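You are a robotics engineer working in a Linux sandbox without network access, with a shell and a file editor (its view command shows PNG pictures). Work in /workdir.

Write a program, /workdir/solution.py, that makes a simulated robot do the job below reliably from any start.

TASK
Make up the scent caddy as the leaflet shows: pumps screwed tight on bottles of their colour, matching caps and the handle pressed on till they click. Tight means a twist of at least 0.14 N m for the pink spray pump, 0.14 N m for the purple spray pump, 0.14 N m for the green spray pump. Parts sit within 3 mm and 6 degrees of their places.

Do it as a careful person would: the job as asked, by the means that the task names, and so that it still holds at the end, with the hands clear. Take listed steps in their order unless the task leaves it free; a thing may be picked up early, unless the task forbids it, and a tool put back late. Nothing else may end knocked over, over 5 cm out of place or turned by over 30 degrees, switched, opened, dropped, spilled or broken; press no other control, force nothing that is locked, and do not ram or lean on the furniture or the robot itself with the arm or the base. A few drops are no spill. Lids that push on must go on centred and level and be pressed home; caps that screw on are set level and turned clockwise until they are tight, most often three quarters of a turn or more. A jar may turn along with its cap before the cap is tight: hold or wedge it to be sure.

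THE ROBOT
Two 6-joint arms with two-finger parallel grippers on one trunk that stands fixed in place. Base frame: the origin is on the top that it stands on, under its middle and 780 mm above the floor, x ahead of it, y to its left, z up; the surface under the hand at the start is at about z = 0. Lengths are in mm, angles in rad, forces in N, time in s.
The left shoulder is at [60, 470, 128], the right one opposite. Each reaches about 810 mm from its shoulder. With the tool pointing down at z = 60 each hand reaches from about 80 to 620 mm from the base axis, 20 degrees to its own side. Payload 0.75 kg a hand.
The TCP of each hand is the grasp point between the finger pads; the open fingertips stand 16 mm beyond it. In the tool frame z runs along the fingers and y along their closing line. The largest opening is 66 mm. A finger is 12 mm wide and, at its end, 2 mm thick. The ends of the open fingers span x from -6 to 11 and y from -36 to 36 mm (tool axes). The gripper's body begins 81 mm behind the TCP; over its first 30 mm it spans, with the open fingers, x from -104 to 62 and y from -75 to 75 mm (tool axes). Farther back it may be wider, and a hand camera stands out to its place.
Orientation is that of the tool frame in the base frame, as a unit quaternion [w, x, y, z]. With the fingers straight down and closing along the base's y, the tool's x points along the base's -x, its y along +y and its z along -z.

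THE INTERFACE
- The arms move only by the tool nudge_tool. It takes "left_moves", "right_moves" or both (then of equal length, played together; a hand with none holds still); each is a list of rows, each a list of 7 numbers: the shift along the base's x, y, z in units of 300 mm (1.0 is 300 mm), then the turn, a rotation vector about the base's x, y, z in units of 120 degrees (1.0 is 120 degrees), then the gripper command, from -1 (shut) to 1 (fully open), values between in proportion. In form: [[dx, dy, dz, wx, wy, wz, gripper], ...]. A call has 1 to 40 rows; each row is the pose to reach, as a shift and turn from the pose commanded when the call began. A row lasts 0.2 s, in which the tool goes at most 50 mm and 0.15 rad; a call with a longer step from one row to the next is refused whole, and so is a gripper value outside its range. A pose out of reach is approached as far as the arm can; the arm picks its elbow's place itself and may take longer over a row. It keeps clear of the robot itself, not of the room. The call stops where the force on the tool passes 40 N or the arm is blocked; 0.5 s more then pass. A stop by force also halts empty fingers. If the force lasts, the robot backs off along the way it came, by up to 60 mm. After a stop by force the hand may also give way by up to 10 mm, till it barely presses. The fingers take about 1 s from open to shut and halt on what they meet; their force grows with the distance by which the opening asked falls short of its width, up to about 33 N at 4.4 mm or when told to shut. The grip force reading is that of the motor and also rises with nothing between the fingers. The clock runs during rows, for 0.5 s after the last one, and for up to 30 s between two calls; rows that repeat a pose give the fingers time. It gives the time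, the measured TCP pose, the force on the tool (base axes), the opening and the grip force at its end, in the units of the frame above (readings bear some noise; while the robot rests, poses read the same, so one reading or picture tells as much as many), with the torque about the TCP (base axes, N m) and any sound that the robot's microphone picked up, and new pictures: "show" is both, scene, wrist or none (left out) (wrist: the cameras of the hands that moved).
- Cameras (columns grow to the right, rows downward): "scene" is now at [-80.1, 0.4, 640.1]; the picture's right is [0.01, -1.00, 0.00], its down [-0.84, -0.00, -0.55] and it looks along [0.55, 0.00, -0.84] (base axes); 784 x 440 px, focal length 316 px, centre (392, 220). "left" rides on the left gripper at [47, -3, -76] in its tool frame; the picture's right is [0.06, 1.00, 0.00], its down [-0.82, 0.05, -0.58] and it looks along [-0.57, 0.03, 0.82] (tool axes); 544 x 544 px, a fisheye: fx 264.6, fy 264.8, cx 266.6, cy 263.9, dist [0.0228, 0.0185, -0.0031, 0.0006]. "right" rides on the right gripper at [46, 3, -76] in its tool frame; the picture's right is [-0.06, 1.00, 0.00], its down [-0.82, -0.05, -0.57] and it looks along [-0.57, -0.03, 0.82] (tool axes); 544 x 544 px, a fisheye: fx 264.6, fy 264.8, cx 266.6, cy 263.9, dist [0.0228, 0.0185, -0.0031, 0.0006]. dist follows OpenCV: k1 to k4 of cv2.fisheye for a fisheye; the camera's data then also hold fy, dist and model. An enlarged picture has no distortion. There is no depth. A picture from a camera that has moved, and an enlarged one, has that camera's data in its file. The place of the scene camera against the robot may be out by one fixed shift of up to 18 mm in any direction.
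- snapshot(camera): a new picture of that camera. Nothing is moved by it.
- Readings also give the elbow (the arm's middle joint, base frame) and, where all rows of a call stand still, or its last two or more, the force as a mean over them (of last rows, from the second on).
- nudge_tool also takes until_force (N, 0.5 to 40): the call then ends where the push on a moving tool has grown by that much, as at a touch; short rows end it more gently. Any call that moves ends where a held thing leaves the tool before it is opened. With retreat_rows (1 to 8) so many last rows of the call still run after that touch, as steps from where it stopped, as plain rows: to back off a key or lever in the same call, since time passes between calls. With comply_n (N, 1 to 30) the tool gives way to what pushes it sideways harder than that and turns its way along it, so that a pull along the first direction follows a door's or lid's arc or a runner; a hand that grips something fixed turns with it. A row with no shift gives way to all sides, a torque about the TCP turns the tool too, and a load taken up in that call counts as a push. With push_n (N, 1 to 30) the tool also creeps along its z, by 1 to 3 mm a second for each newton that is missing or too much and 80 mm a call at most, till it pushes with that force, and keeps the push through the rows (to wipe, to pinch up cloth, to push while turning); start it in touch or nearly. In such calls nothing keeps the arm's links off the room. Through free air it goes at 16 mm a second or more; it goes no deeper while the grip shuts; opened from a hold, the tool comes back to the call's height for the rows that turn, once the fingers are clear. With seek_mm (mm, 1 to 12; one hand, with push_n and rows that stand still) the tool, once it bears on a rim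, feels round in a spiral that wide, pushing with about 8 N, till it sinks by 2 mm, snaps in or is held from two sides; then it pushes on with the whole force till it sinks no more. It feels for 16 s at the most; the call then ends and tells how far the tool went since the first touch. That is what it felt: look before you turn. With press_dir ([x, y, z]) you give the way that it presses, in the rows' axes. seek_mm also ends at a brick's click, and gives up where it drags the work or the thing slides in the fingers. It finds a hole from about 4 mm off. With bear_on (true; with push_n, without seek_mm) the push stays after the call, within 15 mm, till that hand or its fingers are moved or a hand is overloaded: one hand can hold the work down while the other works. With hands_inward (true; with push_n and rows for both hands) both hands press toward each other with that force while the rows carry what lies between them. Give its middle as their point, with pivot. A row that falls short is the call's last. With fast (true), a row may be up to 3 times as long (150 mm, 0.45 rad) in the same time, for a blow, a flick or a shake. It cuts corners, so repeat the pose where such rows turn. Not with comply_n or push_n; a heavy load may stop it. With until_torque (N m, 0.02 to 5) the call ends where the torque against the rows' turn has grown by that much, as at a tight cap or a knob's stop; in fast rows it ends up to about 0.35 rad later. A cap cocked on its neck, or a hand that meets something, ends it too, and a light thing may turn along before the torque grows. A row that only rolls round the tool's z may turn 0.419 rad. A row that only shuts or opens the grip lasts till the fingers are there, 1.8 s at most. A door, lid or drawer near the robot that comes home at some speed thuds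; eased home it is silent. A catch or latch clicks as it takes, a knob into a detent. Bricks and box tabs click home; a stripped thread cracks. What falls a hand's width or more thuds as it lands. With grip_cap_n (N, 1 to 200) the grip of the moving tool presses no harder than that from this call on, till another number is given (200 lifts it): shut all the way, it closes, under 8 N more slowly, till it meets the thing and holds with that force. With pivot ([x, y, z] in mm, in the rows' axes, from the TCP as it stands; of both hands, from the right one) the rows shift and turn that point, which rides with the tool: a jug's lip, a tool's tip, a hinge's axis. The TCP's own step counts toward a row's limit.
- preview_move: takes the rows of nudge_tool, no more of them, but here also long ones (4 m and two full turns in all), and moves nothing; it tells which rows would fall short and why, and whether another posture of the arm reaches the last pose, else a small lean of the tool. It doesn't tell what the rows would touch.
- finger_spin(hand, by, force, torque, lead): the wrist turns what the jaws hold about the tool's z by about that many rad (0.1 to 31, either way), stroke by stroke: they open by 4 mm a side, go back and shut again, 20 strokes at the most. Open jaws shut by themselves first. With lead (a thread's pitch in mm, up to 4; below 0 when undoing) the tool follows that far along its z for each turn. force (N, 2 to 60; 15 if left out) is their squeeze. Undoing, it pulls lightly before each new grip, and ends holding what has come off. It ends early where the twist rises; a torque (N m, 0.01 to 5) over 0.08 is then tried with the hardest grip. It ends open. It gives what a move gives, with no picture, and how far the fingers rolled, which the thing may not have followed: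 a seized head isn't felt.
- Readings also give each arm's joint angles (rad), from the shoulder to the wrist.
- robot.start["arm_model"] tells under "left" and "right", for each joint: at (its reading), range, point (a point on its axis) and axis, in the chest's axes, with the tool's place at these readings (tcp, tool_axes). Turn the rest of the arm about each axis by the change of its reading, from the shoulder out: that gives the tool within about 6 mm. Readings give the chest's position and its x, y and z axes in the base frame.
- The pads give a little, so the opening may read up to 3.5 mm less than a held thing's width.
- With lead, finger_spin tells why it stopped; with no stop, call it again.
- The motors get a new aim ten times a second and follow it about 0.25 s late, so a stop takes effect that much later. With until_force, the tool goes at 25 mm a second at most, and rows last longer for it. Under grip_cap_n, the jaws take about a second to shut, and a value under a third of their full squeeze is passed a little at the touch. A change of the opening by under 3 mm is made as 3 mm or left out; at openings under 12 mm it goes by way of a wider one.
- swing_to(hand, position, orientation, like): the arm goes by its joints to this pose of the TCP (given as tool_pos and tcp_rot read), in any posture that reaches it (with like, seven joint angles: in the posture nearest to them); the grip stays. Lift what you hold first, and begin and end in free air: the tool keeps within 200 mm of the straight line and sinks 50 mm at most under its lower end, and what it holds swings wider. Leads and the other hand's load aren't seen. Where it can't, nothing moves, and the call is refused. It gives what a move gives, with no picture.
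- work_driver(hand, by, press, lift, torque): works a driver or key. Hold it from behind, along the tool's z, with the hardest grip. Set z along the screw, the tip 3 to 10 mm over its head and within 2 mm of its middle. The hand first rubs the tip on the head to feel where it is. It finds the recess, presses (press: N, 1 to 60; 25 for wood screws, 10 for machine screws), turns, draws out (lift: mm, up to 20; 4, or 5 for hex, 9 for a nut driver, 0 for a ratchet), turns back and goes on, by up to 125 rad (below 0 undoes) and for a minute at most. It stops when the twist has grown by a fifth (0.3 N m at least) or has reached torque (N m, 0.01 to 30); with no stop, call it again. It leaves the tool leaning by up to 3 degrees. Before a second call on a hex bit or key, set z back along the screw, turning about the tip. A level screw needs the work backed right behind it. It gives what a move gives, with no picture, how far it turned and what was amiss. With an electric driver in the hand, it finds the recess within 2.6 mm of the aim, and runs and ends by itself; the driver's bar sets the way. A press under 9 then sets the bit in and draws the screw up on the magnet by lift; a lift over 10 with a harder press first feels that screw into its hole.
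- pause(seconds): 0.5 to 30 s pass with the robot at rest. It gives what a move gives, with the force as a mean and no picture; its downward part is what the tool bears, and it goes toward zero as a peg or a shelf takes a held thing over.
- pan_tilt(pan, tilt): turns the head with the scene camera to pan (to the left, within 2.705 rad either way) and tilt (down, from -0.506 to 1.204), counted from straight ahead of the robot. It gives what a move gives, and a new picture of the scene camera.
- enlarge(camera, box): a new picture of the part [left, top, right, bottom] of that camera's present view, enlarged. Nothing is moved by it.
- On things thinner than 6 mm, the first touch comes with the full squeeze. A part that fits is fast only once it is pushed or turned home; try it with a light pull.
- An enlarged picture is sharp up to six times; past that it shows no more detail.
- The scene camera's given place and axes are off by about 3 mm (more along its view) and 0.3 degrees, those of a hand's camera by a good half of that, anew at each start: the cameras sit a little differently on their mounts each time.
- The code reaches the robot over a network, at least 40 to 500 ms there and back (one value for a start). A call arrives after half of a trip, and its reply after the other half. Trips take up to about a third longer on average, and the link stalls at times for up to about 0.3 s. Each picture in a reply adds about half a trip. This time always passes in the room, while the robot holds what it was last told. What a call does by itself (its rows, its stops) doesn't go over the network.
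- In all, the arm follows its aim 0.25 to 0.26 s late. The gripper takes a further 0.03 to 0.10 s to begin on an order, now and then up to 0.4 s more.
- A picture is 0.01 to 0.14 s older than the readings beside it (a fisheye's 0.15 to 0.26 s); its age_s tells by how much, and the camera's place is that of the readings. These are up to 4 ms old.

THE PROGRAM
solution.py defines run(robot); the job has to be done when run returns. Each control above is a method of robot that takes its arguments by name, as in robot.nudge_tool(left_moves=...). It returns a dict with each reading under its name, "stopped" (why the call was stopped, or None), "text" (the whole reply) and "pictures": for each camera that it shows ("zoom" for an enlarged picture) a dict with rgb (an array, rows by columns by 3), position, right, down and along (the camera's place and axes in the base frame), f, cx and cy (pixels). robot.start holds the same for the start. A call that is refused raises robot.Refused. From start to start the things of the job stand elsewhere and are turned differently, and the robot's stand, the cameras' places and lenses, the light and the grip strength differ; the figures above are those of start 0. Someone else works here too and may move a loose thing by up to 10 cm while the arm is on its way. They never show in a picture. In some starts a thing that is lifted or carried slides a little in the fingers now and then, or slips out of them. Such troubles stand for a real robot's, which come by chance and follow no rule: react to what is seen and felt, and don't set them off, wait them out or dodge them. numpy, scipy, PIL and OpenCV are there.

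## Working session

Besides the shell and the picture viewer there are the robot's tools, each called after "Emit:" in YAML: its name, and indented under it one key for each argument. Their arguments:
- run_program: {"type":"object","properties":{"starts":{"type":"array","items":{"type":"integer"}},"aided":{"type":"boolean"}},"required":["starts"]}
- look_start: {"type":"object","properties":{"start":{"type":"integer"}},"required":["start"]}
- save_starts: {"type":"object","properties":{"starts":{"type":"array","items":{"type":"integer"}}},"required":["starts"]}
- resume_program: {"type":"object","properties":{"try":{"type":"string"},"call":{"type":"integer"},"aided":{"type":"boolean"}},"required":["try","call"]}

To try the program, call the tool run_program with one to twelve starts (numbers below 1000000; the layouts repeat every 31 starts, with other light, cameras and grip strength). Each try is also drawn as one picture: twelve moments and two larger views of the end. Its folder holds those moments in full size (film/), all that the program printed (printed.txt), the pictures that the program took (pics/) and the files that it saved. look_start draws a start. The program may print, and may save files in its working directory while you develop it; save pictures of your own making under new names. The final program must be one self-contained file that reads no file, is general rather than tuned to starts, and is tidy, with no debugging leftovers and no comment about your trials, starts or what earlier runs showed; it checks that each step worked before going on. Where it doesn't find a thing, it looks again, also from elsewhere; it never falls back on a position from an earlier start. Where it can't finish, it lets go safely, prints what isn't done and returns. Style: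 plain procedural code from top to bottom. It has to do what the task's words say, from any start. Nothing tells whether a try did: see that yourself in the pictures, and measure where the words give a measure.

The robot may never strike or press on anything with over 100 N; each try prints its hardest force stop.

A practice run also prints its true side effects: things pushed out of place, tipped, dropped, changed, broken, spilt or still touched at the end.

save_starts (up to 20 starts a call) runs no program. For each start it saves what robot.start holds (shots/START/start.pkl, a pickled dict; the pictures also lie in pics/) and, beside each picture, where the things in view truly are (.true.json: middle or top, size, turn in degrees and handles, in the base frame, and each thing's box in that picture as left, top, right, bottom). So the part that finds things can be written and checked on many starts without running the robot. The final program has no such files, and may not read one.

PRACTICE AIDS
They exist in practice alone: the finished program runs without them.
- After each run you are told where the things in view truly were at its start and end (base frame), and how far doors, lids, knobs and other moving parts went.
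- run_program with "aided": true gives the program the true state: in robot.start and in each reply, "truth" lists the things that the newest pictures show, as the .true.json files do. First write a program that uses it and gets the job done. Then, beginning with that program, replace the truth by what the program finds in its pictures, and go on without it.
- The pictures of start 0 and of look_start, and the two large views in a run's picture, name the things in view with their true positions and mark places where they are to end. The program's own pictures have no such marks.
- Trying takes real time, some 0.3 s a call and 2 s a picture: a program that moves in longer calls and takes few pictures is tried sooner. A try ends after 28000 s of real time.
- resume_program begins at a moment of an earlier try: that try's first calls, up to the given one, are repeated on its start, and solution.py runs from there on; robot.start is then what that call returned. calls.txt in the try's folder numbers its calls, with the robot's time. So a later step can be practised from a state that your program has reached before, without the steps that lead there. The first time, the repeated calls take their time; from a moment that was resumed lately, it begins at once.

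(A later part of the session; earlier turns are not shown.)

```bash
cd /workdir && sed -n 1,330p solution.py
```

```text
"""Makes up the scent caddy: bottles, pumps, caps and handle, in the leaflet's order.

All things are found and followed by fitting their shapes to the edges in the cameras' pictures.
Lengths are in mm; a pose is a 4 x 4 matrix in the base frame.
"""
import functools
import itertools

import cv2
import numpy as np
from scipy.spatial import ConvexHull
from scipy.spatial.transform import Rotation

X, Y, Z = np.eye(3)

# The leaflet: where each colour goes along the holder, and the order of the parts.
POCKETS = {"pink": 62.0, "purple": 0.0, "green": -62.0}
PARTS = ["green bottle", "purple bottle", "pink bottle", "pink pump", "purple pump", "green pump",
         "pink cap", "purple cap", "green cap", "handle"]
TIGHT = 0.23         # twist in N m beyond the wrist's friction: the 0.14 asked for, and a margin

# The things' sizes and colours.
BOARD = np.array([320.0, 740.0])
TOP = 9.0            # the board's top
RACK = 85.0          # the rack's top
PEG = 101.0          # the handle's pegs from the holder's middle
BODY = 80.0          # a bottle's shoulder above its foot
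SCREWED = 81.5       # a tight collar above the bottle's foot
PITCH = 3.0          # of the bottles' thread
TUBE = 66.0          # the dip tube below the collar
CAP = 26.0           # the height of a cap
GRIP = 143.0         # the handle's grip above its sockets
ANCHOR = {"bottle": (0, 0, 85), "pump": (0, 0, 8), "cap": (0, 0, 13), "handle": (0, PEG, 10)}   # points that show
HUES = {"green": (100, 32), "purple": (277, 38), "pink": (340, 25)}   # middle and half width
WOOD = np.array([212.0, 165.0, 108.0])

# The robot.
JOINTS = [0, 1, 3, 4, 5, 6]                          # those of the seven readings that move
STIFFNESS = np.array([43, 265, 227, 10, 37, 10.4])   # of the joints, in N m per rad
STAND = np.array([10, 10, 3, 0.004, 0.004, 0.008])   # how far an arm may stand off, as seen from the head
SEAT = np.array([2, 2, 2, 0.005, 0.005, 0.005])      # how far a hand camera may sit off; both in mm and rad
WRIST = 200.0        # from the wrist to the TCP
STRETCH = 594.0      # the farthest that the wrist is sent from the shoulder
OPENING = 66.0       # of the fingers, at the most
FINGER = [(-5, 0, 16), (9, 0, 16), (-5, 3, 16), (9, 3, 16), (-28, 0, -55), (28, 0, -55),
          (-28, 30, -48), (28, 30, -48), (-20, 30, -81), (20, 30, -81), (-20, 0, -81), (20, 0, -81)]

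# How far a thing may be from where it is expected, in mm and degrees.
LOOSE = [4, 4, 0.3, 0.3, 0.3, 6]    # at rest
SLIP = [3, 1.5, 3, 1.5, 5, 2]       # in the hand, in the tool's axes
PLACED = [2, 2, 3, 3, 3, 4]         # just let go

# Handling.
SPARE = 18.0         # by how much the fingers open beyond what they hold
SNUG = 11.0          # the same for taking a cap, which may lie close to other things
TILTS = np.array([20, 33, 45, 57, 70, 90, 110, 123, 135])     # of a grasp against the part's axis
LIFT = {"bottle": 65, "pump": 100, "cap": 55, "handle": 50}   # room needed above a grasp
STAGES = {           # heights above its place at which a part is checked, and how far off it may be there
    "bottle": [(52, 6), (36, 2.5), (17, 9), (-2, 9)],
    "pump": [(100, 6), (81, 2.5), (60, 9), (36, 9), (17, 2.5), (5, 9), (-2, 9)],
    "cap": [(45, 6), (29, 2), (13, 9), (5, 9), (-1, 9)],
    "handle": [(38, 6), (22, 2), (7, 9), (-1, 9)],
    "again": [(18, 15), (13, 15), (8, 15), (3, 15), (-2, 15)],
    "aside": [(25, 9), (10, 9), (-1, 9)]}


# ---------------------------------------------------------------- poses

def pose(position=(0, 0, 0), rotation=None):
    T = np.eye(4)
    T[:3, 3] = position
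    if rotation is not None:
        T[:3, :3] = rotation
    return T


def spin(vector):
    return cv2.Rodrigues(np.array(vector, float))[0]


def turn(axis, degrees):
    return spin(axis * np.radians(degrees))


def rotvec(R):
    return Rotation.from_matrix(R[:3, :3]).as_rotvec()


def inv(T):
    return pose(-T[:3, :3].T @ T[:3, 3], T[:3, :3].T)


def apply(T, points):
    return np.asarray(points, float) @ T[:3, :3].T + T[:3, 3]


def raised(T, rise, slanting=False):
    """T lifted straight up, or slanting along its own z."""
    return pose(T[:3, 3] + rise * (T[:3, 2] / T[2, 2] if slanting else Z), T[:3, :3])


def stepped(T, step):
    """T shifted by step[:3] and turned about its own origin by step[3:]."""
    return pose(T[:3, 3] + step[:3], spin(step[3:]) @ T[:3, :3])


def gap(A, B):
    """The step that leads from B to A."""
    return np.r_[A[:3, 3] - B[:3, 3], rotvec(A[:3, :3] @ B[:3, :3].T)]


def lean(T):
    return np.degrees(np.arccos(np.clip(T[2, 2], -1, 1)))


def heading(T):
    return np.degrees(np.arctan2(T[1, 0] - T[0, 1], T[0, 0] + T[1, 1]))


def unit(v):
    return v / np.maximum(np.linalg.norm(v, axis=-1, keepdims=True), 1e-12)


def angle_about(axis, a, b):
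    """The turn about the axis that takes a toward b."""
    return np.arctan2(axis @ np.cross(a, b), a @ b - (axis @ a) * (axis @ b))


# ---------------------------------------------------------------- shapes

def solid(points, kind):
    """A convex piece of one colour, with its faces and edges."""
    points = np.asarray(points, float)
    hull = ConvexHull(points)
    faces = hull.equations
    edges = []
    for f, neighbours in enumerate(hull.neighbors):
        for k, g in enumerate(neighbours):
            if g > f and faces[f, :3] @ faces[g, :3] < 0.99999:
                a, b = points[np.delete(hull.simplices[f], k)]
                cuts = np.linspace(a, b, int(np.linalg.norm(b - a) / 15) + 2)
                edges += [np.r_[p, q, faces[f], faces[g]] for p, q in zip(cuts, cuts[1:])]
    centre = (points.min(0) + points.max(0)) / 2
    edges = np.array(edges)
    return {"kind": kind, "points": np.unique(np.vstack([edges[:, :3], edges[:, 3:6]]), axis=0), "edges": edges,
            "faces": np.unique(np.round(faces, 4), axis=0), "centre": centre,
            "radius": np.linalg.norm(points - centre, axis=1).max()}


def block(centre, size, radius=0.0, all_round=True):
    """Corner points of a box with rounded edges (only the upright ones unless all_round)."""
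    signs = np.array([[x, y, z] for x in (-1, 1) for y in (-1, 1) for z in (-1, 1)])
    if not radius:
        return centre + signs * np.array(size) / 2
    quarter = np.radians([0, 22.5, 45, 67.5, 90])
    rises = np.radians([0, 30, 60, 90]) if all_round else [0]
    corner = np.array([[np.cos(a) * np.cos(b), np.sin(a) * np.cos(b), np.sin(b)]
                       for a in quarter for b in rises]) * radius
    core = np.array(size) / 2 - radius * np.array([1, 1, all_round])
    return (centre + signs[:, None] * (core + corner)).reshape(-1, 3)


def lathe(profile, at=(0, 0), sides=28):
    """Points of a body turned about z from (radius, height) pairs."""
    a = np.arange(sides) * 2 * np.pi / sides
    return np.vstack([np.c_[at[0] + r * np.cos(a), at[1] + r * np.sin(a), np.full(sides, z)]
                      for r, z in profile])


def rod(a, b, radius, sides=14):
    a, b = np.array(a, float), np.array(b, float)
    R = Rotation.align_vectors([b - a], [[0, 0, 1]])[0].as_matrix()
    return apply(pose(a, R), lathe([(radius, 0), (radius, np.linalg.norm(b - a))], sides=sides))


def board_shape():
    """The board with its jig, rack and holder; the origin is on the table under the holder."""
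    pieces = [solid(block((10, 0, 4.5), (320, 740, 9)), "wood"),
              solid(block((0, 0, 24.5), (52, 222, 29), 8, False), "white"),
              solid(block((50, -245, 81), (40, 190, 8)), "brown")]
    for s in (-1, 1):
        pieces += [solid(block((50, -245 + 89 * s, 43), (40, 12, 68)), "brown"),
                   solid(block((0, 117.5 * s, 16), (36, 12, 14)), "brown"),
                   solid(block((32.5, 80 * s, 16), (12, 40, 14)), "brown"),
                   solid(block((-32.5, 80 * s, 16), (12, 40, 14)), "brown"),
                   solid(lathe([(3.5, 39), (3.5, 49), (1.5, 52)], (0, PEG * s), 12), "white")]
    return pieces + [solid(block((0, y, 39), (38, 50, 0.1)), "pocket") for y in POCKETS.values()]


def room_shape():
    """The table, and the space round the board that is left to other things, in the board's axes."""
    boxes = [((0, 0, -20), (700, 1100, 40)), ((245, 0, 135), (100, 1000, 270)),
             ((50, 520, 70), (300, 100, 140)), ((50, -520, 70), (300, 100, 140))]
    return [solid(block(centre, size), "room") for centre, size in boxes]


def bottle_shape(colour):
    """Origin in the middle of the foot, label toward -x."""
    return [solid(block((0, 0, BODY / 2), (33.6, 45.8, BODY), 4), colour),
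            solid(lathe([(8.8, BODY), (8.8, 95)]), colour),
            solid(block((-16.9, 0, 51.9), (0.2, 34.5, 36.3)), "label")]


def pump_shape(colour):
    """Origin in the middle of the collar's lower rim."""
    return [solid(lathe([(13.3, 0), (13.3, 15), (13.0, 18)]), colour),
            solid(lathe([(9, 18), (9, 25)]), colour),
            solid(lathe([(6.8, 25), (6.8, 37.8)]), "white"),
            solid(lathe([(1.7, -TUBE), (1.7, 0)], sides=10), "tube")]


def cap_shape(colour):
    """Origin in the middle of the rim."""
    return [solid(lathe([(11.6, 0), (11.6, 24.6), (10.2, 26)]), colour)]


def handle_shape():
    """Origin midway between the mouths of the two sockets."""
    pieces = [solid(block((0, 0, GRIP), (16, 80, 14), 3), "grey")]
    for s in (-1, 1):
        bend = [(0, s * (PEG - 22 + 22 * np.sin(a)), GRIP - 22 + 22 * np.cos(a))
                for a in np.radians([0, 30, 60, 90])]
        line = [(0, 40 * s, GRIP)] + bend + [(0, PEG * s, 21)]
        pieces += [solid(rod(a, b, 5), "grey") for a, b in zip(line, line[1:])]
        pieces.append(solid(lathe([(7.7, 0), (7.7, 15), (5, 21)], (0, PEG * s), 20), "grey"))
    return pieces


@functools.cache
def hand_shape(width):
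    """Rail, motor, both camera mounts and the fingers at this opening, in tool axes."""
    boxes = [((0, 0, -96), (58, 152, 32)), ((-4, 0, -165), (64, 60, 110)),
             ((-66, 0, -122), (80, 48, 58)), ((46, 0, -88), (34, 26, 22))]
    pieces = [solid(block(centre, size), "hand") for centre, size in boxes]
    return pieces + [solid([(x, s * (width / 2 + y), z) for x, y, z in FINGER], "hand") for s in (-1, 1)]


@functools.cache
def shape(name):
    """The pieces of a thing, such as "board" or "pink pump"."""
    *colour, kind = name.split()
    return {"board": board_shape, "bottle": bottle_shape, "pump": pump_shape, "cap": cap_shape,
            "handle": handle_shape, "room": room_shape}[kind](*colour)


def kind_of(name):
    return name.split()[-1]


# ---------------------------------------------------------------- pictures

def camera_pose(picture):
    axes = np.array([picture["right"], picture["down"], picture["along"]], float).T
    return pose(picture["position"], Rotation.from_matrix(axes).as_matrix())


def project(picture, points):
    """Array coordinates of points that are given in the camera's axes."""
    centre = np.array([picture["cx"], picture["cy"]]) - 0.5
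    focal = np.array([picture["f"], picture.get("fy", picture["f"])])
    if "dist" not in picture:
        return centre + focal * points[..., :2] / np.maximum(points[..., 2:], 1e-3)
    r = np.maximum(np.hypot(points[..., 0], points[..., 1]), 1e-9)
    a = np.arctan2(r, points[..., 2])
    bent = a * np.polyval([*picture["dist"][::-1], 1], np.minimum(a, 1.5) ** 2)
    return centre + focal * points[..., :2] * (bent / r)[..., None]


def in_view(picture, pixels, margin=2):
    height, width = picture["rgb"].shape[:2]
    u, v = pixels[..., 0], pixels[..., 1]
    inside = (u > margin) & (v > margin) & (u < width - 1 - margin) & (v < height - 1 - margin)
    if "dist" in picture:
        inside &= np.hypot(u - picture["cx"], v - picture["cy"]) < 1.06 * picture["f"]
        inside &= v < picture["cy"] + 0.72 * picture["f"]
    return inside


def sample(image, pixels):
    grid = np.ascontiguousarray(pixels.reshape(len(pixels), -1, 2), np.float32)
    values = cv2.remap(image, grid, None, cv2.INTER_LINEAR, borderMode=cv2.BORDER_REPLICATE)
    return values.reshape(pixels.shape[:-1] + image.shape[2:])


def ramp(values, zero, one):
    return np.clip((values - zero) / (one - zero), 0, 1)


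def split_hsv(rgb):
    return cv2.split(cv2.cvtColor(rgb, cv2.COLOR_RGB2HSV))


def prepare(picture):
    """Adds hue, saturation and brightness, with the light evened out on the board's wood.

    For the hue, a channel that is burnt out counts as brighter than it reads.
    """
    rgb = cv2.GaussianBlur(np.asarray(picture["rgb"], np.float32), (0, 0), 0.7)
    hue, sat, val = split_hsv(rgb)
    wood = (abs(hue - 34) < 14) & (sat > 0.25) & (sat < 0.75) & (val > 70)
    even = rgb * (WOOD / np.median(rgb[wood], axis=0)).astype(np.float32) if wood.mean() > 0.01 else rgb
    hue = split_hsv(even * (1 + 0.2 * ramp(rgb, 245, 255)))[0]
    picture.update(even=even, hsv=(hue, *split_hsv(even)[1:]), maps={})
    return picture


def likeness(picture, kind):
    """How much each pixel looks like a piece of this kind."""
    if kind not in picture["maps"]:
        hue, sat, val = picture["hsv"]
        if kind in HUES:
            middle, width = HUES[kind]
            off = abs((hue - middle + 180) % 360 - 180)
            like = ramp(off, width + 7, width - 7) * ramp(sat * val / (val + 10), 0.12, 0.26) * ramp(val, 12, 28)
            vivid = like * sat * val
            like = np.minimum(like, ramp(vivid / (cv2.dilate(vivid, np.ones((7, 7))) + 1), 0.2, 0.6))
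        elif kind == "wood":
            like = ramp(abs(hue - 33), 16, 8) * ramp(sat, 0.2, 0.35) * ramp(val, 70, 110)
        elif kind == "brown":
            like = ramp(abs(hue - 18), 13, 8) * ramp(sat, 0.25, 0.4) * ramp(val, 25, 45)
        elif kind in ("white", "label", "tube"):
            like = ramp(sat, 0.42, 0.16) * ramp(val, 60, 100)
        elif kind == "grey":
            like = ramp(sat, 0.45, 0.25) * ramp(val, 190, 140)
        else:
            like = -2.5 * np.log(val + 20)
        picture["maps"][kind] = like.astype(np.float32)
    return picture["maps"][kind]
```

```bash
cd /workdir && python3 -c "
import random
random.seed(20270103)
done={16,2,19,12,3,28,8,20}
rest=[r for r in range(31) if r not in done]
random.shuffle(rest)
s=[31*random.randrange(400,32000)+r for r in rest]
print(s[:12],[x%31 for x in s[:12]])
print(s[12:],[x%31 for x in s[12:]])"; ls runs | tail -15; df -h /workdir | tail -1
```

```text
[571715, 918238, 920753, 608379, 515725, 697929, 305608, 265236, 253988, 371965, 758748, 374943] [13, 18, 22, 4, 9, 26, 10, 0, 5, 27, 23, 29]
[37573, 862155, 512017, 467652, 372340, 520452, 592571, 123794, 486229, 985621, 896380] [1, 14, 21, 17, 30, 24, 6, 11, 25, 7, 15]
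043_start5013
044_start5013
045_start5013
046_start207237
046_start223916
046_start313531
046_start329301
046_start401887
046_start45634
046_start522538
046_start537273
046_start566576
046_start566657
046_start657476
046_start712396
/dev/vda        252G  4.6G   77G   6% /
```

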